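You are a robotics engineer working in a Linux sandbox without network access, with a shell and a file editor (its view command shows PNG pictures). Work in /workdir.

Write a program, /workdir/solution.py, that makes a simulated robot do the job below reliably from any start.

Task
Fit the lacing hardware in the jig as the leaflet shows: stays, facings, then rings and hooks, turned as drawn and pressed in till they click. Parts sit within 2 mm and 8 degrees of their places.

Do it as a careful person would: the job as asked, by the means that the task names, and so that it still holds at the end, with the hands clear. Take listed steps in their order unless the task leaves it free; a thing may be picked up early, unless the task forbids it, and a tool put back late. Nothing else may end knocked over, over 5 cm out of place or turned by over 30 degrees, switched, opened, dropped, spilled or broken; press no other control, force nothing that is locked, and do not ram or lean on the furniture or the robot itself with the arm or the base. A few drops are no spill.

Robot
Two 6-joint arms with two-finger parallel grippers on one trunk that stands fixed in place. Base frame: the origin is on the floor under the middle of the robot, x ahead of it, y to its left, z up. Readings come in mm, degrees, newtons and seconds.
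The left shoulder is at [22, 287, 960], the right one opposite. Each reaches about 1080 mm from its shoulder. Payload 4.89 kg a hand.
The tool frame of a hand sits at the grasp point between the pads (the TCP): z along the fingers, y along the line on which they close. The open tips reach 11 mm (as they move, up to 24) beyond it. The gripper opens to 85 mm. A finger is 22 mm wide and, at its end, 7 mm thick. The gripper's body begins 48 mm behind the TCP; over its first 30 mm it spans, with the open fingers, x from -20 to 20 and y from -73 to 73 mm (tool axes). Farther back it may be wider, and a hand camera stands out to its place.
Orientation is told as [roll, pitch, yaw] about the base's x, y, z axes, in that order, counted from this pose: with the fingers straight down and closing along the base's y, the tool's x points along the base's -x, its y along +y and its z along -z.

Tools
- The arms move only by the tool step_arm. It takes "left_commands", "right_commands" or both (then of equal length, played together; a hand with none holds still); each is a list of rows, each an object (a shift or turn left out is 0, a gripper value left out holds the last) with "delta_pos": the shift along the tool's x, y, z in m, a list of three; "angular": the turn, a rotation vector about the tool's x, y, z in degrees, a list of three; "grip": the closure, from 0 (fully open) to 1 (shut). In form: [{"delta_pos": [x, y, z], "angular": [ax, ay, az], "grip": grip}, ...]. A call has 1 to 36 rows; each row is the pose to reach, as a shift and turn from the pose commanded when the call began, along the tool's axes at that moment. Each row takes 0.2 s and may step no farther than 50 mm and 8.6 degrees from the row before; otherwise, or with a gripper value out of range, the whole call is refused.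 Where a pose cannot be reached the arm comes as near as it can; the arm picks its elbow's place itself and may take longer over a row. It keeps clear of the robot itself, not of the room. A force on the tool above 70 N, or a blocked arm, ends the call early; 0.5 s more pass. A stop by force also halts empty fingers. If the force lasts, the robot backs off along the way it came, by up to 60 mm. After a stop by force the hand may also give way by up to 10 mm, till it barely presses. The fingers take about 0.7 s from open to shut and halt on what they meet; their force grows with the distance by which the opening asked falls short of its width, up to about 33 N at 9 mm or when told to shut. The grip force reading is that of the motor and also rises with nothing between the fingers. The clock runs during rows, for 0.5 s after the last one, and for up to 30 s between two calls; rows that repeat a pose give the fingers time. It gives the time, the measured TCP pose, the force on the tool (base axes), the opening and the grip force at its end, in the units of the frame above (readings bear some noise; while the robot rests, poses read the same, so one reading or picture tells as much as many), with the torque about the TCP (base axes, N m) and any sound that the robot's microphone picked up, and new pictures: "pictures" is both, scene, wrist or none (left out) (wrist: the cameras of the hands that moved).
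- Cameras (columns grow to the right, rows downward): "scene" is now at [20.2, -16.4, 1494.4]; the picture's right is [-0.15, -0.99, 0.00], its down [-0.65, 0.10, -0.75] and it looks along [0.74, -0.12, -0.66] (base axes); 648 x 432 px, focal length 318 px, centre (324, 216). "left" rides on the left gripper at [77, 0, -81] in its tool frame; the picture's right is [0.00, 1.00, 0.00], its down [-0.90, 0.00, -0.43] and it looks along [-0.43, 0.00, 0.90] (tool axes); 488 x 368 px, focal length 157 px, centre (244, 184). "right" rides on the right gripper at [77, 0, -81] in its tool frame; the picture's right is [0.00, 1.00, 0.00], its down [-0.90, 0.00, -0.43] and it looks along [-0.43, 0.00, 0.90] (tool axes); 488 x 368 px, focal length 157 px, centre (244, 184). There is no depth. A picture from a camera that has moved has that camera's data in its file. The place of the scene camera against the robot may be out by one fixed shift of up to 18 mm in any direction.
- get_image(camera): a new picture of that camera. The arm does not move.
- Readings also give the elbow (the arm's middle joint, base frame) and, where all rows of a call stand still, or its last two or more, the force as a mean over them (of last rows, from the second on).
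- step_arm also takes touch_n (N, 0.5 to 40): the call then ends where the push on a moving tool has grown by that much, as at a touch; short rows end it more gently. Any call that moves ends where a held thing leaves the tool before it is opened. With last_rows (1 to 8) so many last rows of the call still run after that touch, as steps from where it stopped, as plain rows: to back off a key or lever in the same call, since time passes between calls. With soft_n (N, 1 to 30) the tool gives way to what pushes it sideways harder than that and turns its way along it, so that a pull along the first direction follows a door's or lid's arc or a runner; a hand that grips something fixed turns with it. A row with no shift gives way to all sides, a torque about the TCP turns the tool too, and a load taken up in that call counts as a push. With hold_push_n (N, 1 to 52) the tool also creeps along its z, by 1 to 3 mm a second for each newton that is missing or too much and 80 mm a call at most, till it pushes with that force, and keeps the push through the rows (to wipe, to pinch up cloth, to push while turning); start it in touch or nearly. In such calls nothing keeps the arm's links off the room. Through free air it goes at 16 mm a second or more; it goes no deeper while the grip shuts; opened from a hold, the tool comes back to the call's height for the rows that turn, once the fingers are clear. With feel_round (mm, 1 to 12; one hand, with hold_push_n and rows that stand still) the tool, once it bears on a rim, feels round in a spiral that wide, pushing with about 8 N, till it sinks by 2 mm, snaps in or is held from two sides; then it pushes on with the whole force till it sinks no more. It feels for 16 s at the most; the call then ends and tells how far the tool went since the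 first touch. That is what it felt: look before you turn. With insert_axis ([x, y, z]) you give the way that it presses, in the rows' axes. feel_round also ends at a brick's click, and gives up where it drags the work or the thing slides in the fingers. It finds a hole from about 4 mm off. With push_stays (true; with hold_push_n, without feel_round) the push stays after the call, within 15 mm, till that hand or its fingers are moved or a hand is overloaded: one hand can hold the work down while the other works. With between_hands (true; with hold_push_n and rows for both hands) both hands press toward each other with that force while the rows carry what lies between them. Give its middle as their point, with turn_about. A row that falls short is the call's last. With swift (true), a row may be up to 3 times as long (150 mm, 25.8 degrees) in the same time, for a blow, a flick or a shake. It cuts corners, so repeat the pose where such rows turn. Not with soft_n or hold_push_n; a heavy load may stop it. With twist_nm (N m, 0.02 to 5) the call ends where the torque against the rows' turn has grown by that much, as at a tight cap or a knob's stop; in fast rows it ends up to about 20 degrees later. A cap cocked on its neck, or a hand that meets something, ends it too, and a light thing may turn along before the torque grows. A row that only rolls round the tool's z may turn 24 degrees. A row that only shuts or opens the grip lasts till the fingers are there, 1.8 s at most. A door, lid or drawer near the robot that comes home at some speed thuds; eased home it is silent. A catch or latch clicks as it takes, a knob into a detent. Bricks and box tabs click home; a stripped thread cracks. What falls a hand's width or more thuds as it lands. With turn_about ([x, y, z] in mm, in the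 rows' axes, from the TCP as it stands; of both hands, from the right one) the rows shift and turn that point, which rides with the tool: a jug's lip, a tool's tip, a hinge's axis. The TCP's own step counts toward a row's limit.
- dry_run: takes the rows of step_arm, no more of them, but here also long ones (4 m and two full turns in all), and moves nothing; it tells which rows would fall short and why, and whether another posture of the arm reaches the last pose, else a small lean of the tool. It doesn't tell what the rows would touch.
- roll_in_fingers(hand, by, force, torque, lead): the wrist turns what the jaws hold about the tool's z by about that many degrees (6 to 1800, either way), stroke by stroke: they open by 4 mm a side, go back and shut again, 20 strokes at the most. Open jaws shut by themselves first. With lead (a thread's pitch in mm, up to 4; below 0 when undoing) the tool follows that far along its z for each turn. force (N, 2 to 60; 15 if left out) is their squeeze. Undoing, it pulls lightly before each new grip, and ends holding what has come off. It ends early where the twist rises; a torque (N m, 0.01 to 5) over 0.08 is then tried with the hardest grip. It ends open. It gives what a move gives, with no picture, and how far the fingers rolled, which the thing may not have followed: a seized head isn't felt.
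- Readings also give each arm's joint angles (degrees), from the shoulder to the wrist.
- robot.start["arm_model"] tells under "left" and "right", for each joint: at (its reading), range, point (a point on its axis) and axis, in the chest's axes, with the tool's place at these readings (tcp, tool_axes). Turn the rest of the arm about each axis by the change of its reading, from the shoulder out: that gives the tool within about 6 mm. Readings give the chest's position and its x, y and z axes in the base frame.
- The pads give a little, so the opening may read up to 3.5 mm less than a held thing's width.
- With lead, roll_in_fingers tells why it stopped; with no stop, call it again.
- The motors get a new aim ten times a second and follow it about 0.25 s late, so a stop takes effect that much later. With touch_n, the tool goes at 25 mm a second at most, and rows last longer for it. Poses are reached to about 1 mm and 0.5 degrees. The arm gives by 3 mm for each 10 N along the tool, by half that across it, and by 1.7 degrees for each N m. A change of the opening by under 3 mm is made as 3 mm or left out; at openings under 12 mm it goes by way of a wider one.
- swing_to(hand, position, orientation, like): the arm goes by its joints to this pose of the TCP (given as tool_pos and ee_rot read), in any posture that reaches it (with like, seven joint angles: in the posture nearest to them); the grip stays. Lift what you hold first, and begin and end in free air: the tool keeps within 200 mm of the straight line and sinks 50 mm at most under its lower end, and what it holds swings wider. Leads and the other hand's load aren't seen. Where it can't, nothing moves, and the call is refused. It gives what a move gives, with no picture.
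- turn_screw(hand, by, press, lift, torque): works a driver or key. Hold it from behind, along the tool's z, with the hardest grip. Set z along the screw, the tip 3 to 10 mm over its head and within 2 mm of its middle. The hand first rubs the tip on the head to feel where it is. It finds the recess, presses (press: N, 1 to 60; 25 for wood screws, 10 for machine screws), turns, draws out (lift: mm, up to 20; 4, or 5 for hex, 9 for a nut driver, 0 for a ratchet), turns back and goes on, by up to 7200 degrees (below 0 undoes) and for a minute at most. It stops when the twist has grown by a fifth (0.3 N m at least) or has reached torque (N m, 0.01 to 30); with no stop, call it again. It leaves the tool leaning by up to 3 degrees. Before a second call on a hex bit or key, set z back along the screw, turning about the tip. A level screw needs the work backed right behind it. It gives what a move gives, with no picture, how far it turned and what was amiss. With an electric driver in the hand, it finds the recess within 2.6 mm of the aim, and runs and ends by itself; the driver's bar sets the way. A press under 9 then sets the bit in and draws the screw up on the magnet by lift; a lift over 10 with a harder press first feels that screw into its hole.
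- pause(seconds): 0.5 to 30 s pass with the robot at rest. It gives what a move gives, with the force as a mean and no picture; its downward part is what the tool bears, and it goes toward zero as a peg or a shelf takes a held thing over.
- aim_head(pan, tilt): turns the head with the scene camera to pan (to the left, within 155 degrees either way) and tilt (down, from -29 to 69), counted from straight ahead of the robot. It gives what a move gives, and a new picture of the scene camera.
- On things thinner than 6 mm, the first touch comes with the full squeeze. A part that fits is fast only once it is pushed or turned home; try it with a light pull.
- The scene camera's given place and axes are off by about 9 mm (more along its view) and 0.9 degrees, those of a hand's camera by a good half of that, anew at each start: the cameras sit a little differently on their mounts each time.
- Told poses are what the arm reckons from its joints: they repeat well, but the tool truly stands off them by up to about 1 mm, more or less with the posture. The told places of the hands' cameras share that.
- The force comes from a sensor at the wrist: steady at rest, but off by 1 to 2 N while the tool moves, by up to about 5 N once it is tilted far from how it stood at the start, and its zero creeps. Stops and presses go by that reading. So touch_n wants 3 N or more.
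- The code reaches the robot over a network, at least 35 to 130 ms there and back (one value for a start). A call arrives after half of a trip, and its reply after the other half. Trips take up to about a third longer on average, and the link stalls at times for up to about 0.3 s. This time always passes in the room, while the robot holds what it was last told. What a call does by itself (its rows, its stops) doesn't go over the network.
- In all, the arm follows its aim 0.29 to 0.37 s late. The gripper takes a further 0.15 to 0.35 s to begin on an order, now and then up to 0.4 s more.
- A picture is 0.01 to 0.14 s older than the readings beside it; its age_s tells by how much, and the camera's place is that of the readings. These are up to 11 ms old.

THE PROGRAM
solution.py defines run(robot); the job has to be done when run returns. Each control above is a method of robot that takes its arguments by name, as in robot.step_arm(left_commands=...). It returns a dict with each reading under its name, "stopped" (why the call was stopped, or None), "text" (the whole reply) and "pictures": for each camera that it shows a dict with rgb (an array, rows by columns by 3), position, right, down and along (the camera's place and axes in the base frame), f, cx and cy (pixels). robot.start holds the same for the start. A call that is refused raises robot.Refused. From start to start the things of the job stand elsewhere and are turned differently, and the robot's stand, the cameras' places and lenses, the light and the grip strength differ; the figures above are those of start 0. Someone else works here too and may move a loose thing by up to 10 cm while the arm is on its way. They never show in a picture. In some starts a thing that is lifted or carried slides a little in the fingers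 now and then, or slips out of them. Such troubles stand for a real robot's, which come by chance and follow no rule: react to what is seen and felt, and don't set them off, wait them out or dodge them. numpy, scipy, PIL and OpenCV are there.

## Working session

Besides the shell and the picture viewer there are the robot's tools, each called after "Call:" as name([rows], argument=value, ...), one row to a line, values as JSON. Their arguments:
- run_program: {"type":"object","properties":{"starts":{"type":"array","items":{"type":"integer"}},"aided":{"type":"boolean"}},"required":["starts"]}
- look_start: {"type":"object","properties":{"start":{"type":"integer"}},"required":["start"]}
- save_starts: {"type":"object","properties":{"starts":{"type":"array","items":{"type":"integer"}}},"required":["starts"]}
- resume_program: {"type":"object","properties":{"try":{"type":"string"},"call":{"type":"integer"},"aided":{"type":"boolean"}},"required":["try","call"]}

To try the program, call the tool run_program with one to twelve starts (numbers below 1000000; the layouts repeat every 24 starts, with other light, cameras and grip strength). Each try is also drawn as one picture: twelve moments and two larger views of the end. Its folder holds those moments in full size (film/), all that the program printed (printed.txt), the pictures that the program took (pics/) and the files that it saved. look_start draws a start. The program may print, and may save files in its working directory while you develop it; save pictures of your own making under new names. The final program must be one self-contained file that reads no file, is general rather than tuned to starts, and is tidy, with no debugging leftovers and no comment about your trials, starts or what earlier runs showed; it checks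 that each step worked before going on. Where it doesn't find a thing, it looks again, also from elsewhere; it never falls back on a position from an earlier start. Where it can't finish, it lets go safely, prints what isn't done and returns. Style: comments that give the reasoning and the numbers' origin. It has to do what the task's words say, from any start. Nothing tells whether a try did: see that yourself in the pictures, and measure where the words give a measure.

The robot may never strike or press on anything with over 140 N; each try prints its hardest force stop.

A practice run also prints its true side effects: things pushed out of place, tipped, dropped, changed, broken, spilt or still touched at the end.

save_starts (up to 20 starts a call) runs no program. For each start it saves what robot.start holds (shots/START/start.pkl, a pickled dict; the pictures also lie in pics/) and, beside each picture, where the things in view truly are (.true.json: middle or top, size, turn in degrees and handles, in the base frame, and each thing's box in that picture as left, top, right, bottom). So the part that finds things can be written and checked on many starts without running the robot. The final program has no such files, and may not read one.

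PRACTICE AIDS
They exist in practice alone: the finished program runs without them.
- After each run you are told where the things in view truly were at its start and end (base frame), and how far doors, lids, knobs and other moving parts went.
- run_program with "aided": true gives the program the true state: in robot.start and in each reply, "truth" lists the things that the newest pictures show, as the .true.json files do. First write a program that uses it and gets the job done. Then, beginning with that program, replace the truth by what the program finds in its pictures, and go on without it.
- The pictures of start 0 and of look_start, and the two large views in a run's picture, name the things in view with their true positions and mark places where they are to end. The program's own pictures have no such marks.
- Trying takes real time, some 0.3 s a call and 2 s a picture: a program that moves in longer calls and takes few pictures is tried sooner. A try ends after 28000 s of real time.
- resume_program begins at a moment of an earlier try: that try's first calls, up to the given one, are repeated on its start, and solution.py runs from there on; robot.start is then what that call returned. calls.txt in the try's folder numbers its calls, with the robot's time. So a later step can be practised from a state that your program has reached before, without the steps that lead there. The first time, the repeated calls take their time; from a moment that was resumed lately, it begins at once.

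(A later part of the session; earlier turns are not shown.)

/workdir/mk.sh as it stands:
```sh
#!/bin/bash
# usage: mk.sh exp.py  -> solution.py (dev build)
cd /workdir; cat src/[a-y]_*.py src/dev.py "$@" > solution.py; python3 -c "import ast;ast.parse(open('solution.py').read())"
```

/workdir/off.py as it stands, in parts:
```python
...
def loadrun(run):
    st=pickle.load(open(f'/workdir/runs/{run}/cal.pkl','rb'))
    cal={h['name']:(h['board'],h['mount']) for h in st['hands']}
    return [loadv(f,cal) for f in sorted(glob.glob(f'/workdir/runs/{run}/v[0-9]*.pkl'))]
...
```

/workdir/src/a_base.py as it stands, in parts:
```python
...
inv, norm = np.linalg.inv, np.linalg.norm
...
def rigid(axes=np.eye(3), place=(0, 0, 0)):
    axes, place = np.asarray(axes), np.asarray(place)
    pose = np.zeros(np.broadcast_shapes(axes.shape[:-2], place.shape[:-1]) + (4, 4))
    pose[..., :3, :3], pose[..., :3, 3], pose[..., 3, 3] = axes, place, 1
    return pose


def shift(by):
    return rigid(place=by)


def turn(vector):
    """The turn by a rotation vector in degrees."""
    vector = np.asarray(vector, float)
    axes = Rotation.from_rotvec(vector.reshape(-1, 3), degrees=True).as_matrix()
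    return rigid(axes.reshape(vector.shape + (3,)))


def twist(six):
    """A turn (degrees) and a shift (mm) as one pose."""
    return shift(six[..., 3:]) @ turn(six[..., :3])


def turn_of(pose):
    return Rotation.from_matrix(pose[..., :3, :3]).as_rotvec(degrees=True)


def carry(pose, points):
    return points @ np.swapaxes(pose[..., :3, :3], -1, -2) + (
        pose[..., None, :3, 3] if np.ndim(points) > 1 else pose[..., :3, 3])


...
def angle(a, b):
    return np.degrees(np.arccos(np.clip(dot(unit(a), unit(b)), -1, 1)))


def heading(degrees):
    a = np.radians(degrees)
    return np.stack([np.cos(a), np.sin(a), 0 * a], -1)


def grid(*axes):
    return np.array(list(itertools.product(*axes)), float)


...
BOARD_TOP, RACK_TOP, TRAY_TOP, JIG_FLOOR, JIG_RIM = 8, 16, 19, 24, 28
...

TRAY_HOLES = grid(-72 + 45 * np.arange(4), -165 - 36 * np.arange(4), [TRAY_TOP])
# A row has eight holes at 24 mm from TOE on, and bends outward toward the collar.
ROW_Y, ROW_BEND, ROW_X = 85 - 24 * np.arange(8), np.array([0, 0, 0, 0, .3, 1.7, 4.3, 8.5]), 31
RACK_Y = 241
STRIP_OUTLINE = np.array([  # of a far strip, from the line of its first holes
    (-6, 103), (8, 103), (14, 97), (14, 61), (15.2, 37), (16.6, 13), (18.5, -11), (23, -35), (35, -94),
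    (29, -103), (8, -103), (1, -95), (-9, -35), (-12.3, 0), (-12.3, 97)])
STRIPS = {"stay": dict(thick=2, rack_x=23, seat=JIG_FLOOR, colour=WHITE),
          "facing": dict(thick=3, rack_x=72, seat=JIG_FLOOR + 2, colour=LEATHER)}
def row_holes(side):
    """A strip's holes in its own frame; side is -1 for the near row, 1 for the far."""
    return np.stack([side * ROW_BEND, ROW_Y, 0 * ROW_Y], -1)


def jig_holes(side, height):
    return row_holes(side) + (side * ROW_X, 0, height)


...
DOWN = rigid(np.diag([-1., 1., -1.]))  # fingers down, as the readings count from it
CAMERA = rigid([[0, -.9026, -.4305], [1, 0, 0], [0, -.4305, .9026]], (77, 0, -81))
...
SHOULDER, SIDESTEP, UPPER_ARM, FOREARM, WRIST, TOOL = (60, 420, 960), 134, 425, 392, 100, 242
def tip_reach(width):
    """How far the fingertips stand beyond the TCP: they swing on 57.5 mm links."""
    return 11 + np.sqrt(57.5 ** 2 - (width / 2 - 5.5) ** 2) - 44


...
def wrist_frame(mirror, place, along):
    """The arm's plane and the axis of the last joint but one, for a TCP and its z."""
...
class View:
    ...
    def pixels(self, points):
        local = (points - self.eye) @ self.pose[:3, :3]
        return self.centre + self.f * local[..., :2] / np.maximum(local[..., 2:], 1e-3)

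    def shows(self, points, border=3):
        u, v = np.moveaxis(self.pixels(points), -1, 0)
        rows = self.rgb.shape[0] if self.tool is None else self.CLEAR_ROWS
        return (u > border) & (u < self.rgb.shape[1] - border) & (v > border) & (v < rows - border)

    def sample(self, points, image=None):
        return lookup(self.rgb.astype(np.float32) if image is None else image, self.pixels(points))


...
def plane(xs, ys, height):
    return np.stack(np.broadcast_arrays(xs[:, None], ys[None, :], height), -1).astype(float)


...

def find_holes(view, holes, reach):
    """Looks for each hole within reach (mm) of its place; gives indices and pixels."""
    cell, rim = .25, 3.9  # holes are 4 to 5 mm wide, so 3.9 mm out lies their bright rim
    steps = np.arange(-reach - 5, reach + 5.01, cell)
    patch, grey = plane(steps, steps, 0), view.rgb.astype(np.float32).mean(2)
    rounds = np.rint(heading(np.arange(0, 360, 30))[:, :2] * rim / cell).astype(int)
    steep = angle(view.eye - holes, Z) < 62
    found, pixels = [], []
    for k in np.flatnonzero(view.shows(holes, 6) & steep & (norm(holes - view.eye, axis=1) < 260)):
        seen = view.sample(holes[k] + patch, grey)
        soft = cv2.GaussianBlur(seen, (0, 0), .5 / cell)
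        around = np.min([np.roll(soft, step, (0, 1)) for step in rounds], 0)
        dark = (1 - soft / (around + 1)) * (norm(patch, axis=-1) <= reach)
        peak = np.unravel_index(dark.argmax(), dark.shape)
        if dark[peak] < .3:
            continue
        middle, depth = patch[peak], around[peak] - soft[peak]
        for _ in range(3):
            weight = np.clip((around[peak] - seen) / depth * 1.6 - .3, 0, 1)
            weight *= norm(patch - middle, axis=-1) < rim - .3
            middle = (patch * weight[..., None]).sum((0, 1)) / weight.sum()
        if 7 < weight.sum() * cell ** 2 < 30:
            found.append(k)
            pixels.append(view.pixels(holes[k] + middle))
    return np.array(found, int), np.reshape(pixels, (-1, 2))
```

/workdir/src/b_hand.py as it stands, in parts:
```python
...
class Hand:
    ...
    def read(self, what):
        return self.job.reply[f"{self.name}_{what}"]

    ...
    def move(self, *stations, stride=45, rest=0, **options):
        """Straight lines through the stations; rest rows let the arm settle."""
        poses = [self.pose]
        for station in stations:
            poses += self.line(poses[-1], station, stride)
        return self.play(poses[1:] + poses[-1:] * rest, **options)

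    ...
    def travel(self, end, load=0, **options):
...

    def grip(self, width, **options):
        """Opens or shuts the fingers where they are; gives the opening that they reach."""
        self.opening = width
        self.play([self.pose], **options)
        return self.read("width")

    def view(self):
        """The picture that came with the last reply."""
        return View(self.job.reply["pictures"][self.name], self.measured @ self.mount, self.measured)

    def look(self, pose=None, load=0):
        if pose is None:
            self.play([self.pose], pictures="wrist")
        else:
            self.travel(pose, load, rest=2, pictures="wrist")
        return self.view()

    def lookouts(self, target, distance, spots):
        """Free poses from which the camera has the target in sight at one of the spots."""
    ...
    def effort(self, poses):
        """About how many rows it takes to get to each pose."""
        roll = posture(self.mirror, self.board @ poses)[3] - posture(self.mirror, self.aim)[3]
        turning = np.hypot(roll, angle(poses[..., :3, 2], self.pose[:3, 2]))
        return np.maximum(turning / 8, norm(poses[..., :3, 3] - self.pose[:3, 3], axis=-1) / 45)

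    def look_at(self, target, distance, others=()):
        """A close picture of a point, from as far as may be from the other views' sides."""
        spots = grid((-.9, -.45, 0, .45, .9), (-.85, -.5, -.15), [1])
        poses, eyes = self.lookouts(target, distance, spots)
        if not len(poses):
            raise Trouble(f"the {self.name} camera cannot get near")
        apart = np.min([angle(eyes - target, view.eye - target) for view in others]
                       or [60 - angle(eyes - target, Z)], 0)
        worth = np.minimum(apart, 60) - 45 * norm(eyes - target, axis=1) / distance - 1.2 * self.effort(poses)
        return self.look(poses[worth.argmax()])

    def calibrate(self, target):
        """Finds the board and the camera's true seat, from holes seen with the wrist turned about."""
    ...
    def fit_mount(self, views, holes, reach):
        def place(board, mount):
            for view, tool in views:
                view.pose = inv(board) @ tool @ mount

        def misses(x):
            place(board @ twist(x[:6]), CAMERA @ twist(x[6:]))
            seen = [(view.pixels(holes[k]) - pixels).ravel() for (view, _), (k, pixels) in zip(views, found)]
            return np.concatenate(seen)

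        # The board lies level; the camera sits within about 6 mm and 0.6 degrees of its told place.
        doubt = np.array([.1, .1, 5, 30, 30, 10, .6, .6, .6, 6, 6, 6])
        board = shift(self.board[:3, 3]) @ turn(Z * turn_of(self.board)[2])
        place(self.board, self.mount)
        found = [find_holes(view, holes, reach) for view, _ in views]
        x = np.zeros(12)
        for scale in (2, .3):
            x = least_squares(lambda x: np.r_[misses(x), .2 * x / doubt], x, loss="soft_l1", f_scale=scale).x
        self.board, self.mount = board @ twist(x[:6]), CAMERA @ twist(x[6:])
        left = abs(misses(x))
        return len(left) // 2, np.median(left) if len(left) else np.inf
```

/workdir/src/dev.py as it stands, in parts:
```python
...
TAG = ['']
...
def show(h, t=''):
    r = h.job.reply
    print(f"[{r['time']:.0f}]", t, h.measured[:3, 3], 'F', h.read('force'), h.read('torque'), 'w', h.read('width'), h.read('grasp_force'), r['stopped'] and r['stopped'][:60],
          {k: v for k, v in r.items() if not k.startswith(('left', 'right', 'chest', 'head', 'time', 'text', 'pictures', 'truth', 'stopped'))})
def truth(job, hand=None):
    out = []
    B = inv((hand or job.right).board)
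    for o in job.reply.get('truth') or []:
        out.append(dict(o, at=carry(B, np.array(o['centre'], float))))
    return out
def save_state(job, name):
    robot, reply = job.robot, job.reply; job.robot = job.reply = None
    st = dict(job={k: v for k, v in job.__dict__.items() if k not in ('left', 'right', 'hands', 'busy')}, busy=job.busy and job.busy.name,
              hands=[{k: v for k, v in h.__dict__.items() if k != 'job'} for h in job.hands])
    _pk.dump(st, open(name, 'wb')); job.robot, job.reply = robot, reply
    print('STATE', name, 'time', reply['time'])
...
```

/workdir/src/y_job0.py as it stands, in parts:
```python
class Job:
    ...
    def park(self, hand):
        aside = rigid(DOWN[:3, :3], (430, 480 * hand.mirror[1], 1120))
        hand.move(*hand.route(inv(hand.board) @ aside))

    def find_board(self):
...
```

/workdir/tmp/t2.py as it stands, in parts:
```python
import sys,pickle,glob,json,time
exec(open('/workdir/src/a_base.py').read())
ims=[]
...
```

View /workdir/tmp/v.png

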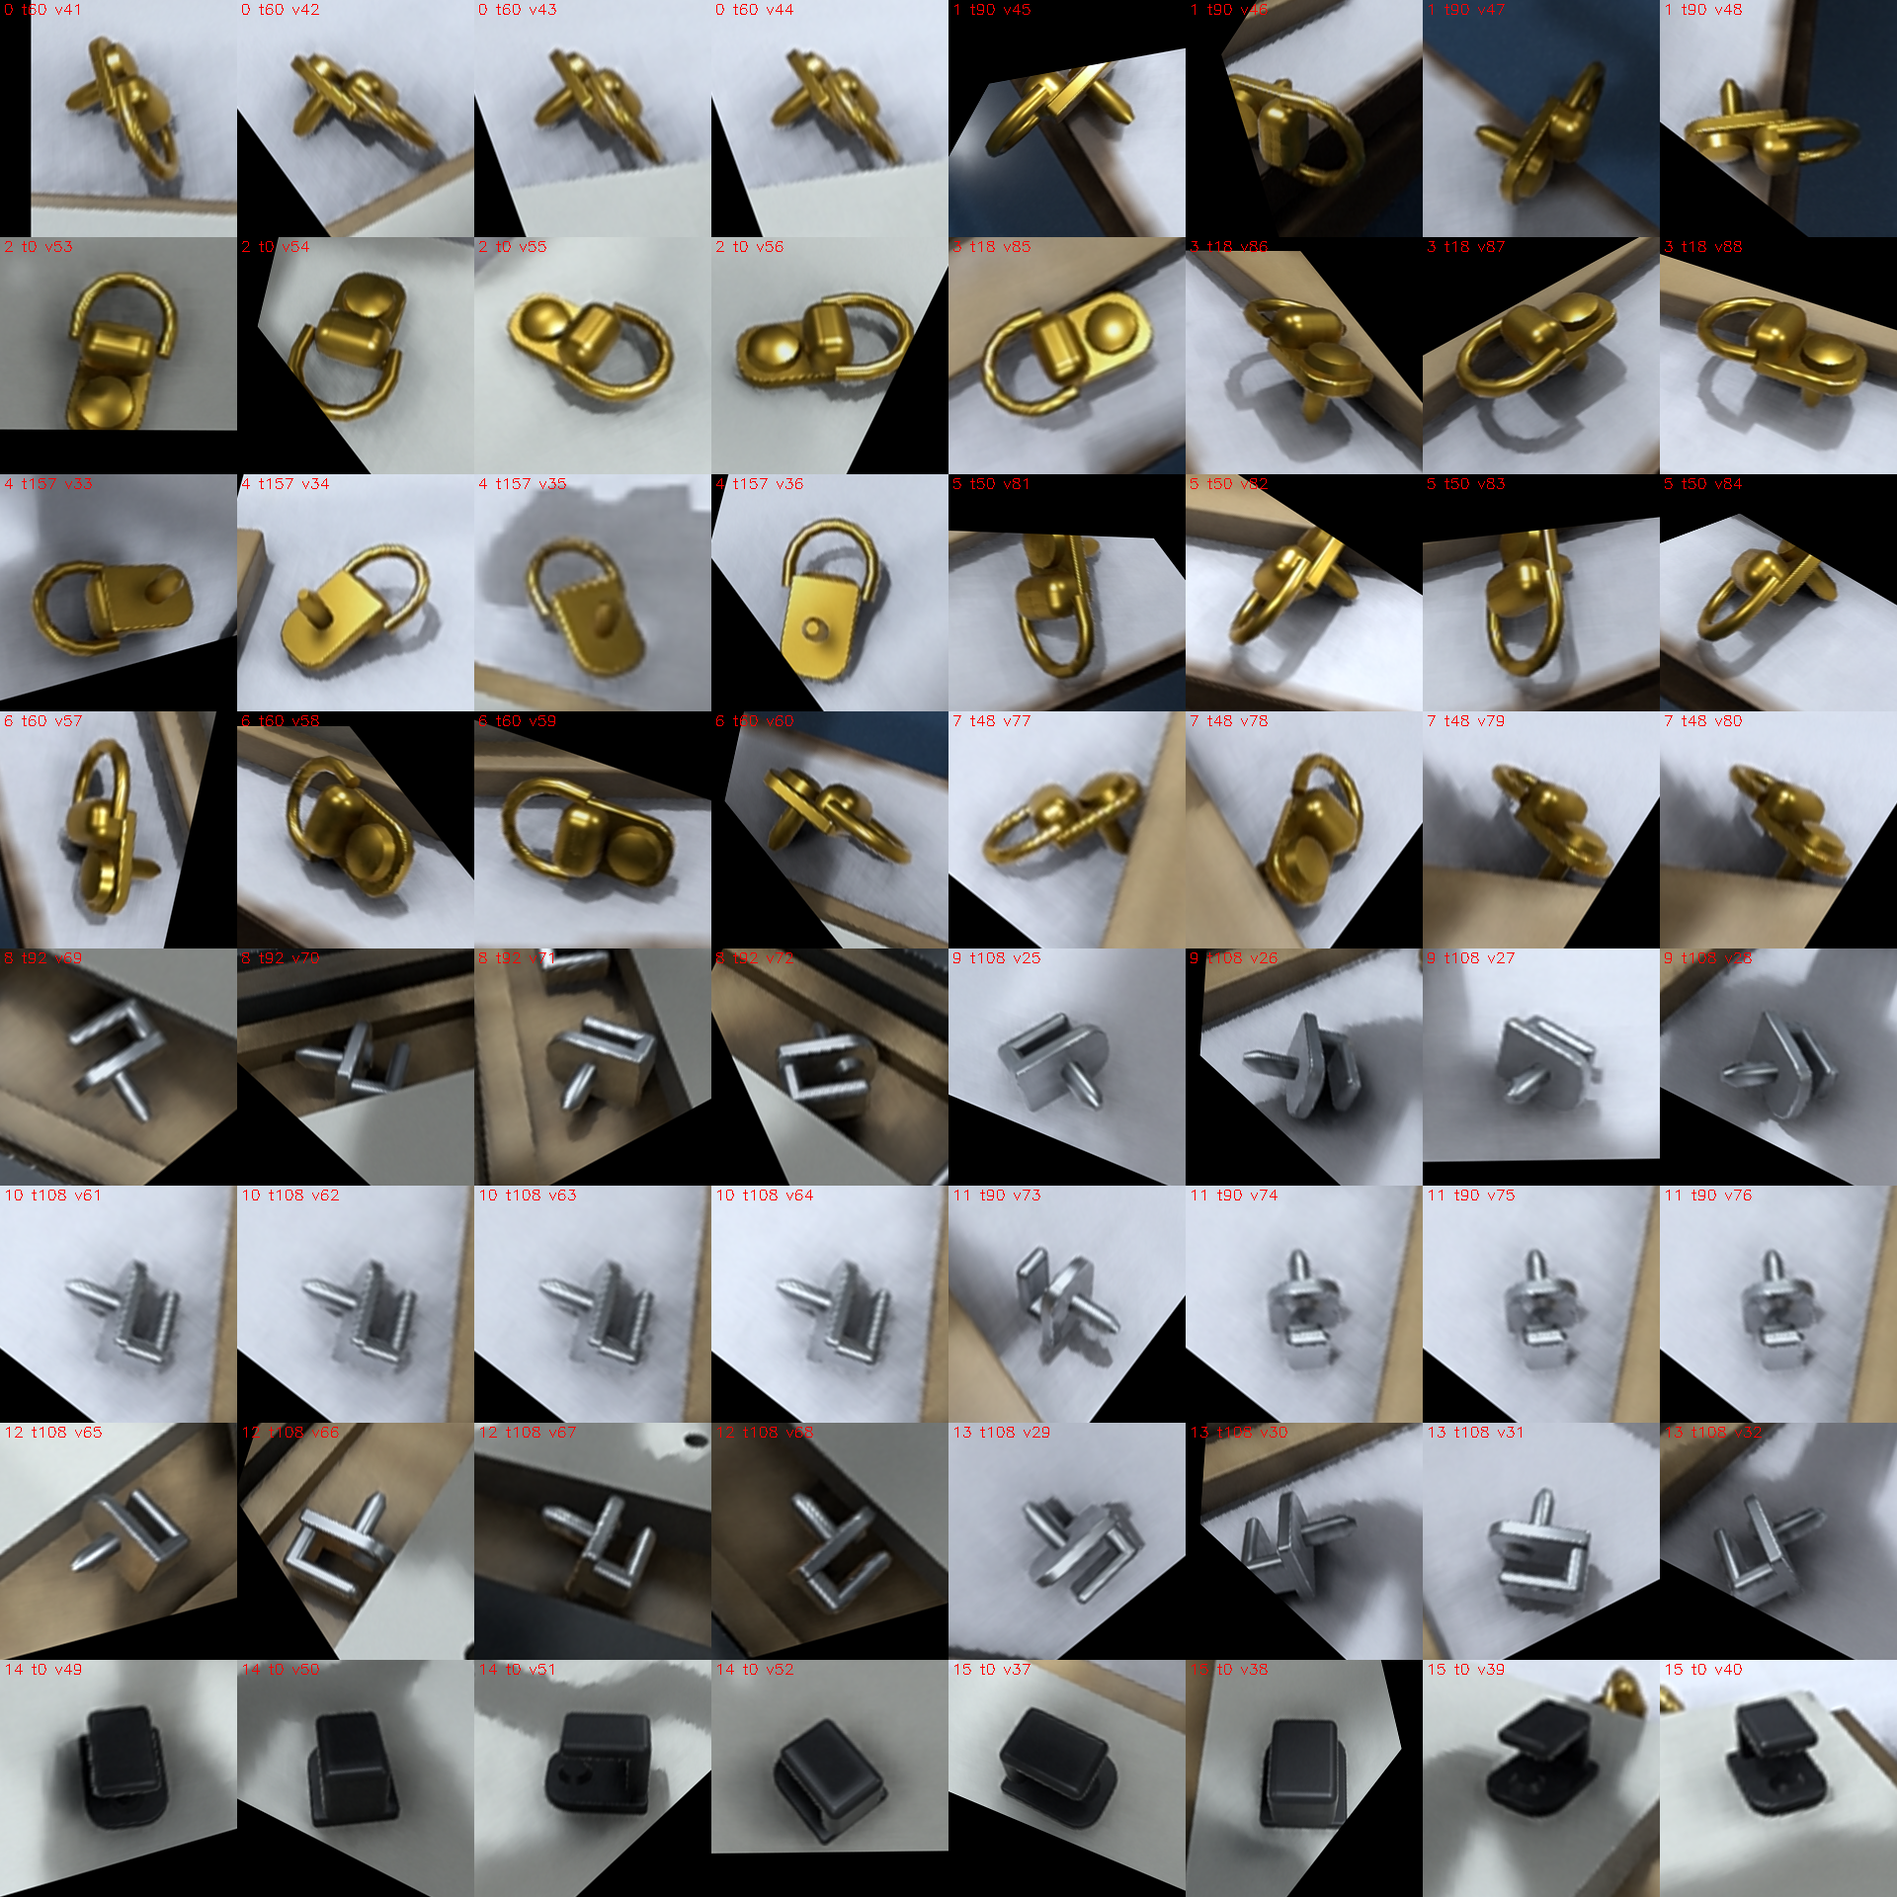

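```bash
cd /workdir; cat > tmp/t5.py <<'E'
from off import *
holes = np.vstack([TRAY_HOLES, jig_holes(-1, JIG_FLOOR), jig_holes(1, JIG_FLOOR)])
def axes(hand,base):
    m=np.array([1,1 if hand=='left' else -1,1])
    c,out,a,u,z=wrist_frame(m,base[:3,3],base[:3,2]); end=c-WRIST*u
    o,up=end@out,end[2]; L=np.hypot(o,up); el=np.arccos((L*L-425**2-392**2)/(2*425*392)); li=np.arctan2(o,up)-np.arctan2(392*np.sin(el),425+392*np.cos(el))
    E=425*(np.sin(li)*out+np.cos(li)*Z)
    return [(ax*m,(p+SHOULDER)*m) for ax,p in ((Z,0*Z),(a,0*Z),(a,E),(a,end),(u,c),(z,c))]
for run,B in (('009_start3',(682,-70,760)),('009_start8',(832,80,760))):
  V=loadrun(run)
  for hand in ('right','left'):
    obs=[]
    for v in V:
        if v.hand!=hand: continue
        k,px=find_holes(v,holes,3)
        if len(k)>=4:
            s=least_squares(lambda x:(v.pixels(holes[k]-x)-px).ravel(),np.zeros(3),loss='soft_l1',f_scale=.2); g=norm(s.fun.reshape(-1,2),axis=1)<.6
            if g.sum()>=4: obs.append((v,k[g],px[g],axes(hand,v.base)))
    n=len(obs)
    for mode in ('none','perview','joints','jointspos','affine'):
        def res(x):
            r=[]
            for i,(v,k,px,A) in enumerate(obs):
                T=v.base
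                if mode=='perview': T=shift(x[12+3*i:15+3*i])@T
                if mode.startswith('joints'):
                    w=sum(d*a for d,(a,o) in zip(x[12:18],A)); p=sum(np.radians(d)*np.cross(a,T[:3,3]-o) for d,(a,o) in zip(x[12:18],A))
                    T=rigid((turn(w*(mode=='joints'))@T)[:3,:3],T[:3,3]+p)
                if mode=='affine': T=shift(x[12:21].reshape(3,3)@(T[:3,3]-B)/100)@T
                v.pose=inv(shift(B)@twist(x[:6]))@T@CAMERA@twist(x[6:12])
                r.append((v.pixels(holes[k])-px).ravel())
            return np.concatenate(r+[x[12:]*.1,x[:12]*.003])
        s=least_squares(res,np.zeros(12+{'none':0,'perview':3*n,'joints':6,'jointspos':6,'affine':9}[mode]),loss='soft_l1',f_scale=.3)
        print(run,hand,n,mode,'cost',round(s.cost,2),'board',s.x[:6],'mount',s.x[6:12],s.x[12:] if mode!='perview' else '')
        if mode=='perview':
            for i,(v,k,px,A) in enumerate(obs): print('      ',v.n,len(k),s.x[12+3*i:15+3*i],v.tool[:3,3].round(),v.d['read'][hand+'_joint angles'])
E
python3 tmp/t5.py
```

```text
009_start3 right 33 none cost 25.77 board [-0.12  0.1   0.03 -0.31 -0.31 -0.72] mount [-0.52  0.67 -0.21 -2.34  4.25 -0.11] []
009_start3 right 33 perview cost 3.35 board [-0.03 -0.   -0.09  0.1  -0.3  -0.49] mount [-0.58  0.57 -0.14 -2.16  4.16 -0.06] 
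       1 12 [-0.17  0.23  0.41] [   5. -148.  178.] [4.7, 20.4, 0.0, 103.7, 141.6, 86.1, -12.6]
       2 19 [-0.31  0.26  0.35] [  45. -134.   98.] [5.6, 32.0, 0.0, 100.0, 149.6, 86.4, -11.7]
       3 4 [-0.69 -0.18  0.27] [  29. -140.   90.] [2.2, 38.6, 0.0, 119.0, 206.7, 77.9, -10.0]
       4 13 [-0.23 -0.33  0.4 ] [ -79. -103.  115.] [9.3, 22.1, 0.0, 128.1, 185.2, 84.9, -97.1]
       5 8 [ 0.07 -0.15  0.15] [-23. -85.  80.] [12.1, 32.5, 0.0, 94.5, 127.1, 90.2, -95.7]
       6 8 [-0.04  0.05 -0.17] [  22. -216.   80.] [0.0, 32.8, 0.0, 94.0, 126.7, 90.0, 72.1]
       7 8 [ 0.   -0.31 -0.23] [ -20. -228.   87.] [-6.7, 26.9, 0.0, 125.6, 185.0, 76.3, 69.2]
       19 13 [-0.09  0.47  0.12] [  -6. -113.   86.] [9.4, 32.7, 0.0, 93.3, 125.9, 90.3, 29.2]
       20 9 [ 0.08  0.6  -0.14] [  62. -153.   86.] [5.3, 38.5, 0.0, 82.9, 121.3, 90.4, 120.3]
       21 10 [ 0.09 -0.03  0.18] [-105. -270.   86.] [-6.0, 17.6, 0.0, 117.4, 135.1, 90.0, 114.8]
       22 8 [-0.14 -0.24 -0.2 ] [  53. -268.   86.] [-4.3, 34.6, 0.0, 89.9, 124.9, 90.2, 119.4]
       24 8 [-0.16 -0.12 -0.23] [  43. -381.   87.] [-14.1, 33.0, 0.0, 92.3, 125.7, 90.3, 119.2]
       50 5 [-0.22 -0.13 -0.21] [  89. -250.   82.] [-7.1, 41.8, 0.0, 113.1, 204.0, 77.2, -11.4]
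       52 6 [-0.04 -0.42 -0.16] [  97. -222.   67.] [-2.9, 39.1, 0.0, 105.8, 179.3, 82.8, -10.8]
       53 9 [-0.08 -0.09 -0.18] [  14. -219.   64.] [-3.5, 33.1, 0.0, 120.1, 187.3, 81.7, -12.5]
       55 5 [-0.05 -0.1  -0.21] [-123. -205.   51.] [-10.7, 27.4, 0.0, 109.2, 111.6, 65.2, -162.8]
       61 6 [ 0.08 -0.38 -0.  ] [  69. -232.   81.] [9.7, 45.7, 0.0, 74.8, 109.3, 123.8, 134.9]
       62 6 [ 0.01 -0.37  0.01] [  69. -232.   81.] [9.7, 45.7, 0.0, 74.8, 109.3, 123.8, 134.9]
       63 6 [ 0.12 -0.28  0.15] [  69. -232.   81.] [9.6, 45.5, 0.0, 74.9, 109.5, 123.3, 134.7]
       64 6 [ 0.14 -0.26  0.14] [  69. -232.   81.] [9.6, 45.5, 0.0, 74.9, 109.5, 123.3, 134.7]
       65 6 [-0.14 -0.11 -0.35] [  14. -217.   74.] [12.0, 39.8, 0.0, 87.6, 118.1, 124.1, 131.6]
       66 8 [-0.04 -0.25  0.03] [  76. -218.   65.] [7.8, 40.4, 0.0, 100.9, 168.0, 113.9, 28.9]
       68 5 [-0.13 -0.07  0.34] [  98. -167.   75.] [12.1, 42.6, 0.0, 93.6, 161.1, 115.8, 33.2]
       69 11 [-0.    0.12  0.23] [  74. -170.   71.] [8.1, 38.4, 0.0, 92.1, 144.0, 102.8, 32.3]
       71 5 [-0.1   0.19  0.12] [ 37. -84.  89.] [8.3, 40.5, 0.0, 114.3, 204.1, 82.0, -7.5]
       73 7 [ 0.57 -0.18  0.27] [ 40. -76.  79.] [2.2, 46.4, 0.0, 70.7, 95.5, 61.8, -109.9]
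       74 5 [ 0.05 -0.11 -0.02] [  70. -187.   83.] [13.3, 46.8, 0.0, 72.2, 107.8, 123.6, 135.0]
       75 5 [ 0.02 -0.22 -0.14] [  70. -187.   83.] [13.3, 46.8, 0.0, 72.2, 107.8, 123.6, 134.9]
       76 5 [ 0.02 -0.29 -0.15] [  70. -187.   83.] [13.3, 46.8, 0.0, 72.2, 107.8, 123.6, 134.9]
       77 5 [0.37 0.87 0.08] [  71. -131.   81.] [17.6, 48.8, 0.0, 68.8, 106.5, 123.6, 134.7]
       78 8 [ 0.41  0.8  -0.11] [ 32. -22.  76.] [6.8, 48.5, 0.0, 67.3, 94.8, 62.0, -109.2]
       79 8 [ 0.29  0.54 -0.32] [85. 22. 73.] [8.7, 45.6, 0.0, 84.5, 145.3, 58.3, -53.5]
       80 8 [ 0.32  0.58 -0.41] [85. 22. 73.] [8.7, 45.6, 0.0, 84.6, 145.7, 58.4, -52.9]
009_start3 right 33 joints cost 17.8 board [  0.02   0.    -4.59  28.36 -50.87   0.57] mount [-0.53 -0.33  1.76  0.61  4.09 -0.37] [-4.63  0.08  0.02 -0.01  0.05 -2.21]
009_start3 right 33 jointspos cost 23.79 board [-0.08  0.02  0.08  0.05  0.03  0.16] mount [-0.53  0.7  -0.24 -2.41  4.09  0.02] [ 0.06  0.04  0.06  0.03 -0.07  0.  ]
009_start3 right 33 affine cost 15.2 board [-0.04  0.04  0.04 -0.26 -0.82  0.26] mount [-0.49  0.67 -0.23 -2.36  4.2  -0.27] [ 0.2  -0.08 -0.1   0.12  0.43  0.27  0.03 -0.12  0.77]
009_start3 left 10 none cost 2.52 board [ 0.06 -0.07  0.01  0.59 -0.61 -0.24] mount [ 0.19 -0.25  0.08 -0.33  3.59  4.91] []
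009_start3 left 10 perview cost 1.51 board [ 0.01  0.01  0.03  0.56 -0.6  -0.23] mount [ 0.13 -0.25  0.04 -0.28  3.42  4.87] 
       8 16 [-0.09  0.05 -0.03] [ 18. -15. 179.] [27.8, 39.6, 0.0, 72.9, 130.5, 86.7, -10.0]
       9 16 [-0.08  0.    0.38] [ 37. -28. 106.] [28.1, 47.0, 0.0, 71.1, 135.9, 86.8, -9.7]
       10 10 [ 0.06 -0.11 -0.07] [ 22. -16.  97.] [26.1, 47.7, 0.0, 94.3, 191.3, 81.0, -7.9]
       11 14 [ 0.05 -0.08 -0.22] [ 6. 84. 92.] [19.0, 37.8, 0.0, 102.3, 173.2, 79.0, 73.9]
       12 13 [-0.02  0.15  0.18] [42. 54. 88.] [23.7, 49.1, 0.0, 63.1, 112.2, 90.3, 75.4]
       13 13 [-0.01  0.    0.08] [-42. -54.  88.] [33.6, 49.2, 0.0, 62.9, 112.3, 90.3, -94.5]
       14 14 [ 0.05  0.09 -0.19] [-79. -25.  93.] [31.9, 38.1, 0.0, 101.8, 174.6, 86.2, -94.9]
       15 6 [-0.07 -0.15 -0.16] [-106.   91.   92.] [25.8, 31.3, 0.0, 94.5, 125.9, 89.9, -96.0]
       17 12 [ 0.08 -0.05  0.06] [-114.  -23.   92.] [34.7, 39.5, 0.0, 80.2, 119.8, 90.1, -95.1]
       18 8 [ 0.03  0.1  -0.03] [ 53. -28.  92.] [28.4, 58.0, 0.0, 45.4, 103.2, 89.9, -94.5]
009_start3 left 10 joints cost 2.26 board [ 0.1  -0.02  0.19  1.63  1.37  0.18] mount [ 0.15 -0.27  0.16 -0.27  3.55  4.78] [ 0.15 -0.05  0.02  0.07  0.03 -0.09]
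009_start3 left 10 jointspos cost 2.11 board [ 0.06 -0.04  0.05  1.03  0.51  0.19] mount [ 0.17 -0.22  0.06 -0.45  3.59  4.83] [ 0.02 -0.05  0.02  0.03  0.23  0.  ]
009_start3 left 10 affine cost 2.28 board [ 0.06 -0.06  0.04  0.45 -0.61 -0.16] mount [ 0.16 -0.22  0.07 -0.45  3.58  4.89] [-0.1  -0.14 -0.13  0.05 -0.01  0.03  0.05 -0.06  0.05]
009_start8 right 22 none cost 12.16 board [-0.16 -0.   -0.04  0.24 -0.68 -0.52] mount [-0.09 -0.25 -0.33  0.14  3.46 -3.85] []
009_start8 right 22 perview cost 2.98 board [-0.09  0.03 -0.15  0.61 -0.66 -0.24] mount [-0.07 -0.35 -0.24  0.23  3.46 -3.79] 
       1 14 [0.03 0.13 0.65] [  29. -135.  178.] [14.9, 48.9, 0.0, 56.1, 122.8, 87.1, -9.2]
       2 18 [0.06 0.24 0.42] [  47. -127.   96.] [15.1, 56.1, 0.0, 55.0, 128.9, 87.1, -9.0]
       3 4 [0.19 0.04 0.02] [  30. -136.   88.] [13.3, 54.1, 0.0, 81.7, 185.4, 81.6, -7.4]
       4 12 [-0.19 -0.06  0.21] [ -86. -112.  110.] [18.7, 40.1, 0.0, 94.3, 169.3, 86.8, -94.3]
       5 9 [0.1  0.15 0.31] [-31. -84.  78.] [20.2, 58.3, 0.0, 47.1, 105.3, 90.0, -94.4]
       6 8 [ 0.27 -0.2  -0.21] [  31. -215.   77.] [10.4, 58.4, 0.0, 46.8, 105.4, 89.9, 76.0]
       7 10 [ 0.06 -0.13 -0.16] [  -7. -232.   85.] [6.7, 44.2, 0.0, 90.5, 168.4, 80.0, 75.4]
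       19 10 [ 0.08  0.93 -0.35] [ -33. -152.   83.] [15.8, 52.7, 0.0, 57.0, 109.4, 90.0, 75.3]
       20 5 [ 0.55  0.58 -0.01] [  52. -150.   85.] [18.0, 60.3, 0.0, 47.1, 119.8, 103.6, 126.2]
       21 11 [0.16 0.02 0.07] [ -96. -277.   83.] [7.5, 38.6, 0.0, 83.2, 121.9, 90.4, 120.0]
       22 9 [ 0.08 -0.14 -0.04] [  58. -275.   83.] [6.2, 59.7, 0.0, 43.4, 103.2, 90.4, 122.7]
       24 7 [-0.48 -0.09 -0.19] [  51. -390.   83.] [-1.8, 54.1, 0.0, 54.3, 108.4, 89.9, 122.0]
       36 6 [-0.21  0.01 -0.05] [  76. -240.   67.] [-0.3, 56.8, 0.0, 62.5, 133.7, 57.5, -54.7]
       45 9 [-0.18 -0.15 -0.13] [  61. -207.   64.] [8.9, 53.8, 0.0, 75.1, 163.5, 84.1, -8.8]
       46 8 [ 0.16 -0.03 -0.13] [  69. -242.   70.] [15.3, 58.1, 0.0, 62.1, 143.9, 116.6, 35.2]
       47 5 [-0.27 -0.35 -0.46] [ -11. -333.   71.] [12.5, 55.6, 0.0, 57.7, 104.1, 124.1, 131.3]
       48 5 [-0.31 -0.06 -0.28] [ -33. -320.   76.] [13.8, 53.0, 0.0, 61.8, 104.8, 123.9, 132.7]
       49 5 [-0.21 -0.09  0.22] [   3. -320.   77.] [13.1, 58.4, 0.0, 51.0, 99.1, 123.9, 132.7]
       50 4 [-0.22 -0.32 -0.18] [  95. -236.   81.] [5.7, 57.1, 0.0, 76.2, 182.5, 80.2, -8.2]
       51 5 [ 0.15 -0.12  0.15] [  68. -163.   84.] [12.0, 56.9, 0.0, 76.1, 182.7, 85.2, -4.4]
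       52 6 [ 0.01 -0.13  0.  ] [  98. -208.   63.] [8.5, 57.9, 0.0, 66.2, 158.7, 84.3, -8.3]
       73 11 [ 0.16 -0.19  0.16] [ -38. -111.   71.] [10.5, 66.4, 0.0, 33.0, 78.1, 61.8, -154.4]
009_start8 right 22 joints cost 10.86 board [ -0.03  -0.22   2.36 -20.09  32.06   3.54] mount [-0.1  -0.26 -0.4   0.18  3.32 -3.88] [ 2.4   0.28 -0.03 -0.01  0.07  0.06]
009_start8 right 22 jointspos cost 12.0 board [-0.15 -0.01 -0.04  0.31 -0.58 -0.06] mount [-0.1  -0.25 -0.34  0.16  3.43 -3.85] [-0.01  0.03  0.01 -0.02  0.04  0.  ]
009_start8 right 22 affine cost 10.35 board [-0.08  0.01 -0.09  0.21 -0.96  0.16] mount [-0.04 -0.27 -0.3   0.18  3.48 -4.01] [ 0.24  0.1   0.05 -0.01  0.2   0.13  0.02  0.07  0.68]
009_start8 left 9 none cost 3.66 board [ 0.07  0.07  0.06 -0.05 -1.46  0.15] mount [ 0.55  0.29 -0.39 -1.82  4.67 -0.67] []
009_start8 left 9 perview cost 1.52 board [ 0.09  0.01 -0.23 -0.04 -1.43  0.15] mount [ 0.51  0.07 -0.18 -1.42  4.53 -0.75] 
       8 15 [-0.18  0.04  0.05] [ 25.  -8. 179.] [13.9, 47.3, 0.0, 58.8, 123.9, 86.8, -9.2]
       9 19 [ 0.14 -0.11  0.1 ] [ 47. -19. 101.] [14.3, 55.1, 0.0, 56.3, 129.1, 87.2, -8.9]
       10 10 [-0.12 -0.3   0.06] [ 30. -10.  92.] [12.5, 53.2, 0.0, 83.0, 185.7, 81.5, -7.3]
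       11 15 [-0.05  0.24 -0.06] [-27.  92. 116.] [5.5, 39.0, 0.0, 94.7, 167.1, 79.7, 74.8]
       12 12 [ 0.04 -0.01  0.07] [28. 66. 82.] [9.9, 57.3, 0.0, 48.3, 105.5, 90.0, 76.1]
       13 12 [-0.17 -0.06 -0.34] [-27. -66.  83.] [19.6, 57.8, 0.0, 47.3, 105.1, 90.0, -94.1]
       14 15 [0.04 0.03 0.2 ] [-85. -40. 116.] [18.2, 39.3, 0.0, 94.5, 168.3, 86.7, -94.9]
       17 12 [ 0.27  0.37 -0.32] [-97. -36.  87.] [19.3, 46.3, 0.0, 68.5, 114.5, 90.1, -94.4]
       18 5 [ 0.03 -0.2   0.24] [26. -1. 86.] [14.4, 61.4, 0.0, 39.6, 100.9, 90.1, -140.5]
009_start8 left 9 joints cost 3.51 board [ 0.04 -0.07  0.2   1.36  0.58  2.64] mount [ 0.54  0.21 -0.36 -1.6   4.58 -0.64] [ 0.14 -0.18  0.01  0.    0.06 -0.07]
009_start8 left 9 jointspos cost 2.92 board [ 0.06  0.07 -0.04  0.37 -1.68  1.52] mount [ 0.5   0.24 -0.32 -1.71  4.44 -0.57] [-0.14 -0.06 -0.05 -0.1   0.46  0.  ]
009_start8 left 9 affine cost 2.84 board [ 0.07  0.03 -0.05 -0.29 -1.3   0.41] mount [ 0.48  0.24 -0.29 -1.76  4.53 -0.69] [-0.13 -0.04 -0.29 -0.26  0.    0.15  0.13  0.04  0.27]
```

```bash
cd /workdir; cat > tmp/t6.py <<'E'
from off import *
holes = np.vstack([TRAY_HOLES, jig_holes(-1, JIG_FLOOR), jig_holes(1, JIG_FLOOR)]+[row_holes(s)+(s*d['rack_x'],RACK_Y,RACK_TOP+d['thick']) for d in STRIPS.values() for s in (-1,1)])
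sets=[]
for run,B in (('009_start3',(682,-70,760)),('009_start8',(832,80,760))):
  V=loadrun(run)
  for hand in ('right','left'):
    obs=[]
    for v in V:
        if v.hand!=hand: continue
        k,px=find_holes(v,holes,3)
        if len(k)>=4:
            s=least_squares(lambda x:(v.pixels(holes[k]-x)-px).ravel(),np.zeros(3),loss='soft_l1',f_scale=.2); g=norm(s.fun.reshape(-1,2),axis=1)<1.5
            if g.sum()>=4: obs.append((v,k[g],px[g]))
    sets.append((B,obs))
def res(x):
    H=holes+x[36:].reshape(-1,3); r=[]
    for j,(B,obs) in enumerate(sets):
        y=x[9*j:9*j+9]; Bi=inv(shift(B+y[:3])); M=CAMERA@twist(y[3:])
        for v,k,px in obs:
            v.pose=Bi@v.base@M; r.append((v.pixels(H[k])-px).ravel())
        r.append(y[:3]*.3)
    return np.concatenate(r+[x[36:]*.02])
s=least_squares(res,np.zeros(36+holes.size),loss='soft_l1',f_scale=.2,max_nfev=25)
print(s.cost,np.median(abs(s.fun))); print(s.x[:36].reshape(4,9))
H=holes+s.x[36:].reshape(-1,3)
for i in range(0,64,8): print(H[i:i+8].T)
E
python3 tmp/t6.py
```

```text
26.843029507662383 0.09960737406673559
[[-0.25  0.09 -0.12 -0.54  0.61 -0.2  -2.2   4.27 -0.12]
 [ 0.41  0.53 -0.21  0.19 -0.26  0.11 -0.31  3.58  4.87]
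 [ 0.04 -0.34  0.22 -0.08 -0.28 -0.35  0.26  3.48 -3.79]
 [-0.12 -0.34  0.12  0.52  0.24 -0.29 -1.8   4.56 -0.64]]
[[ -71.93  -71.93  -72.01  -71.95  -26.93  -26.97  -26.95  -27.01]
 [-165.25 -201.23 -237.24 -273.25 -165.24 -201.23 -237.26 -273.3 ]
 [  18.96   18.98   18.89   19.05   18.94   18.95   18.95   18.91]]
[[  18.07   17.98   19.39   18.07   63.06   63.06   63.02   63.02]
 [-165.21 -201.24 -237.13 -273.27 -165.18 -201.2  -237.24 -273.21]
 [  18.87   18.89   18.31   18.97   18.89   18.86   18.85   19.01]]
[[-30.82 -30.88 -30.88 -30.91 -31.11 -32.45 -35.15 -39.17]
 [ 83.89  59.89  35.88  11.86 -12.14 -36.15 -60.2  -84.19]
 [ 23.99  24.03  24.03  24.01  23.99  23.96  23.94  23.87]]
[[ 31.27  31.16  31.16  31.18  31.34  32.66  35.34  39.33]
 [ 83.96  59.87  35.85  11.86 -12.18 -36.19 -60.25 -84.28]
 [ 23.95  24.05  24.06  24.02  24.04  24.04  23.95  23.96]]
[[-23.   -23.   -23.01 -22.64 -23.11 -24.25 -27.02 -31.01]
 [326.   302.   278.22 253.93 230.07 205.94 181.96 157.94]
 [ 18.    18.    18.19  18.54  18.29  18.51  18.43  18.36]]
[[ 23.    23.    23.54  23.25  23.42  24.68  27.56  31.57]
 [326.   302.   278.24 253.94 229.94 206.07 181.94 157.87]
 [ 18.    18.    18.26  18.44  18.46  18.16  18.33  18.38]]
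[[-72.   -72.   -72.   -71.92 -71.91 -73.3  -75.91 -79.99]
 [326.   302.   278.   254.07 229.92 205.99 181.94 157.92]
 [ 19.    19.    19.    18.96  19.27  19.19  19.21  19.1 ]]
[[ 72.    72.    72.    72.47  72.47  73.72  76.44  80.58]
 [326.   302.   278.   253.94 230.22 206.38 182.07 158.05]
 [ 19.    19.    19.    18.99  18.57  18.42  18.61  18.76]]
```

```bash
cd /workdir; python3 - <<'E'
s=open('src/a_base.py').read()
s=s.replace("85 - 24 * np.arange(8), np.array([0, 0, 0, 0, .3, 1.7, 4.3, 8.5]), 31","84 - 24 * np.arange(8), np.array([0, 0, 0, 0, .2, 1.5, 4.2, 8.25]), 31")
s=s.replace("RACK_Y = 241","RACK_Y = 242")
s=s.replace("""    (-6, 103), (8, 103), (14, 97), (14, 61), (15.2, 37), (16.6, 13), (18.5, -11), (23, -35), (35, -94),
    (29, -103), (8, -103), (1, -95), (-9, -35), (-12.3, 0), (-12.3, 97)])""","""    (-6, 102), (8, 102), (14, 96), (14, 60), (15.2, 36), (16.6, 12), (18.5, -12), (23, -36), (35, -95),
    (29, -104), (8, -104), (1, -96), (-9, -36), (-12.3, 0), (-12.3, 96)])""")
a=s.index('def find_holes')
s=s[:a]+'''def darkness(seen, cell):
    """How much darker each spot of a top view is than all of the ring round it."""
    soft = cv2.GaussianBlur(seen, (0, 0), .5 / cell)
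    steps = np.rint(heading(np.arange(0, 360, 30))[:, :2] * HOLE_RIM / cell).astype(int)
    around = np.min([np.roll(soft, step, (0, 1)) for step in steps], 0)
    return 1 - (soft + 1) / (around + 1), around


def find_holes(view, holes, reach, anywhere=False):
    """Looks for each hole within reach (mm) of its place; gives indices and pixels."""
    cell = .25
    steps = np.arange(-reach - 5, reach + 5.01, cell)
    patch, grey = plane(steps, steps, 0), view.rgb.astype(np.float32).mean(2)
    usable = (view.shows(holes, 6, anywhere) & (angle(view.eye - holes, Z) < 64)
              & (norm(holes - view.eye, axis=1) < 260))
    found, pixels = [], []
    for k in np.flatnonzero(usable):
        seen = view.sample(holes[k] + patch, grey)
        dark, around = darkness(seen, cell)
        peak = np.unravel_index((dark * (norm(patch, axis=-1) <= reach)).argmax(), dark.shape)
        if dark[peak] < .25:
            continue
        middle = patch[peak]
        for _ in range(3):
            weight = np.clip((1 - seen / around[peak]) / dark[peak] * 1.6 - .3, 0, 1)
            weight *= norm(patch - middle, axis=-1) < HOLE_RIM - .3
            middle = (patch * weight[..., None]).sum((0, 1)) / weight.sum()
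        if 7 < weight.sum() * cell ** 2 < 30:
            found.append(k)
            pixels.append(view.pixels(holes[k] + middle))
    return np.array(found, int), np.reshape(pixels, (-1, 2))


def fit_holes(views, pose, holes, doubt, reach=3, anywhere=False):
    """Moves a thing with holes, within its doubt (3 turns, 3 shifts), to where views show it.

    Gives the pose and the number of sightings that agree with it to half a pixel.
    """
    def misses(x):
        places = carry(pose @ twist(x), holes)
        return np.concatenate([view.pixels(places[k]) - pixels for view, (k, pixels) in zip(views, found)])

    x = np.zeros(6)
    for reach, scale in ((reach, 1), (2, .2)):
        found = [find_holes(view, carry(pose @ twist(x), holes), reach, anywhere) for view in views]
        x = least_squares(lambda x: np.r_[misses(x).ravel(), .15 * x / doubt], x, loss="soft_l1", f_scale=scale).x
    return pose @ twist(x), int((norm(misses(x), axis=1) < .6).sum())
'''
s=s.replace('''    def shows(self, points, border=3):
        u, v = np.moveaxis(self.pixels(points), -1, 0)
        rows = self.rgb.shape[0] if self.tool is None else self.CLEAR_ROWS''','''    def shows(self, points, border=3, anywhere=False):
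        u, v = np.moveaxis(self.pixels(points), -1, 0)
        rows = self.rgb.shape[0] if anywhere or self.tool is None else self.CLEAR_ROWS''')
s=s.replace("TRAY_HOLES = grid(","HOLE_RIM = 3.9  # all holes are 4 to 5 mm wide, so this far out lies their bright rim\nTRAY_HOLES = grid(")
s=s.replace("Gives the pose and the number of sightings that agree with it to half a pixel.","Gives the pose and the number of sightings that agree with it to 0.6 pixels.")
open('src/a_base.py','w').write(s)
s=open('src/b_hand.py').read()
s=s.replace("spots = grid((-.9, -.45, 0, .45, .9), (-.85, -.5, -.15), [1])","spots = grid((-.8, -.4, 0, .4, .8), (-.6, -.25), [1])")
s=s.replace("doubt = np.array([.1, .1, 5, 30, 30, 10,","doubt = np.array([.05, .05, 5, 30, 30, 10,")
s=s.replace('''    def grip(self''','''    def creep(self, end, stride=1, touch=4):
        """A slow move that ends at a touch. It also lands more truly than a fast one."""
        return self.move(end, stride=stride, rest=1, touch_n=touch)

    def grip(self''')
open('src/b_hand.py','w').write(s)
E
cat > exp_strip.py <<'E'
def overhead(h, t, d=140):
    poses, eyes = h.lookouts(np.array(t, float), d, [(0, -.45, 1)])
    return h.look(poses[(angle(eyes - t, Z) + norm(eyes - t, axis=1) / 3 + h.effort(poses)).argmin()])
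def six(T): return np.r_[turn_of(T), T[:3, 3]]
def strip_test(job, kind, side):
    h = job.left; S = STRIPS[kind]; H = row_holes(side)
    at = shift((side * S['rack_x'], RACK_Y, RACK_TOP + S['thick']))
    grasp = shift((side * 1.3, 32, -S['thick'] - (1.0 if kind == 'stay' else .5) + tip_reach(28))) @ turn(Z * 90) @ DOWN
    h.opening = 38
    v = h.look(shift(Z * 40) @ at @ grasp)
    at, n = fit_holes([v], at, H, np.array([1, .3, 5, 5, 5, 1]), 6, True); print(kind, side, 'rack', six(at), n)
    h.move(shift(Z * 6) @ at @ grasp, stride=15); print('touch', h.creep(at @ grasp)); show(h, 'at')
    h.grip(0); show(h, 'grip')
    h.move(shift(Z * 30) @ h.pose, stride=10, rest=2, pictures='wrist'); v = h.view(); show(h, 'up')
    T, n = fit_holes([v], v.tool @ inv(grasp), H, np.array([3, .5, 3, 3, 3, 1]), 4, True); print('held', six(grasp @ inv(v.tool) @ T), n)
    held = inv(v.tool) @ T
    seat = shift((side * ROW_X, 0, S['seat'] + S['thick']))
    h.travel(shift(Z * 30) @ seat @ inv(held))
    h.move(shift(Z * (JIG_RIM - S['seat'] + 2.5)) @ seat @ inv(held), stride=10, rest=2, pictures='wrist'); v = h.view(); show(h, 'over')
    T, n = fit_holes([v], v.tool @ held, H, np.array([3, .5, 3, 3, 3, 1]), 4, True); print('held', six(grasp @ inv(v.tool) @ T), n)
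    held = inv(v.tool) @ T
    other = jig_holes(-side, job.top[-side])
    J, n = fit_holes([v], rigid(), other, np.array([.01, .01, .1, 1, 1, .5]), 2, True); print('jig', six(J), n)
    goal = J @ seat @ inv(held)
    h.creep(shift(Z * (JIG_RIM - S['seat'] + 1)) @ goal, stride=.5); print('miss', six(inv(seat) @ inv(J) @ h.measured @ held))
    t = h.creep(shift(Z * 1.3) @ goal, stride=.4, touch=3); print('touch', t, 'miss', six(inv(seat) @ inv(J) @ h.measured @ held)); show(h, 'down')
    v = h.look(); T, n = fit_holes([v], v.tool @ held, H, np.array([3, .5, 3, 3, 3, 1]), 4, True); print('strip', six(inv(seat) @ T), n)
    h.grip(38); show(h, 'open')
    v = h.look(); T, n = fit_holes([v], T, H, np.array([3, .5, 3, 3, 3, 1]), 8, True); print('strip', six(inv(seat) @ T), n)
    h.move(shift(Z * 30) @ h.pose, stride=10, rest=2, pictures='wrist'); v2 = h.view()
    T, n = fit_holes([v, v2], T, H, np.array([3, .5, 3, 3, 3, 3]), 8, True); print('strip', six(inv(seat) @ T), n)
    job.top[side] = S['seat'] + S['thick']
    print([(o['name'], o['at'], o['yaw'], o['tilt']) for o in truth(job, h) if 'stay' in o['name'] or 'facing' in o['name'] or 'jig' in o['name']])
def run(robot):
    job = Job(robot); t0 = _tm.time()
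    job.find_board()
    job.park(job.left)
    TAG[0] = 'cal'
    job.right.calibrate(np.array([0, -150, TRAY_TOP + 5.]))
    job.left.board = job.right.board
    job.left.calibrate(np.array([0, 0, JIG_FLOOR + 2.]))
    for h in job.hands: print(h.name, six(h.board), six(inv(CAMERA) @ h.mount))
    save_state(job, 'cal.pkl')
    job.top = {-1: JIG_FLOOR, 1: JIG_FLOOR}
    for kind in STRIPS:
        for side in (-1, 1): strip_test(job, kind, side)
    save_state(job, 'strips.pkl')
E
./mk.sh exp_strip.py
```

```text
(no output)
```

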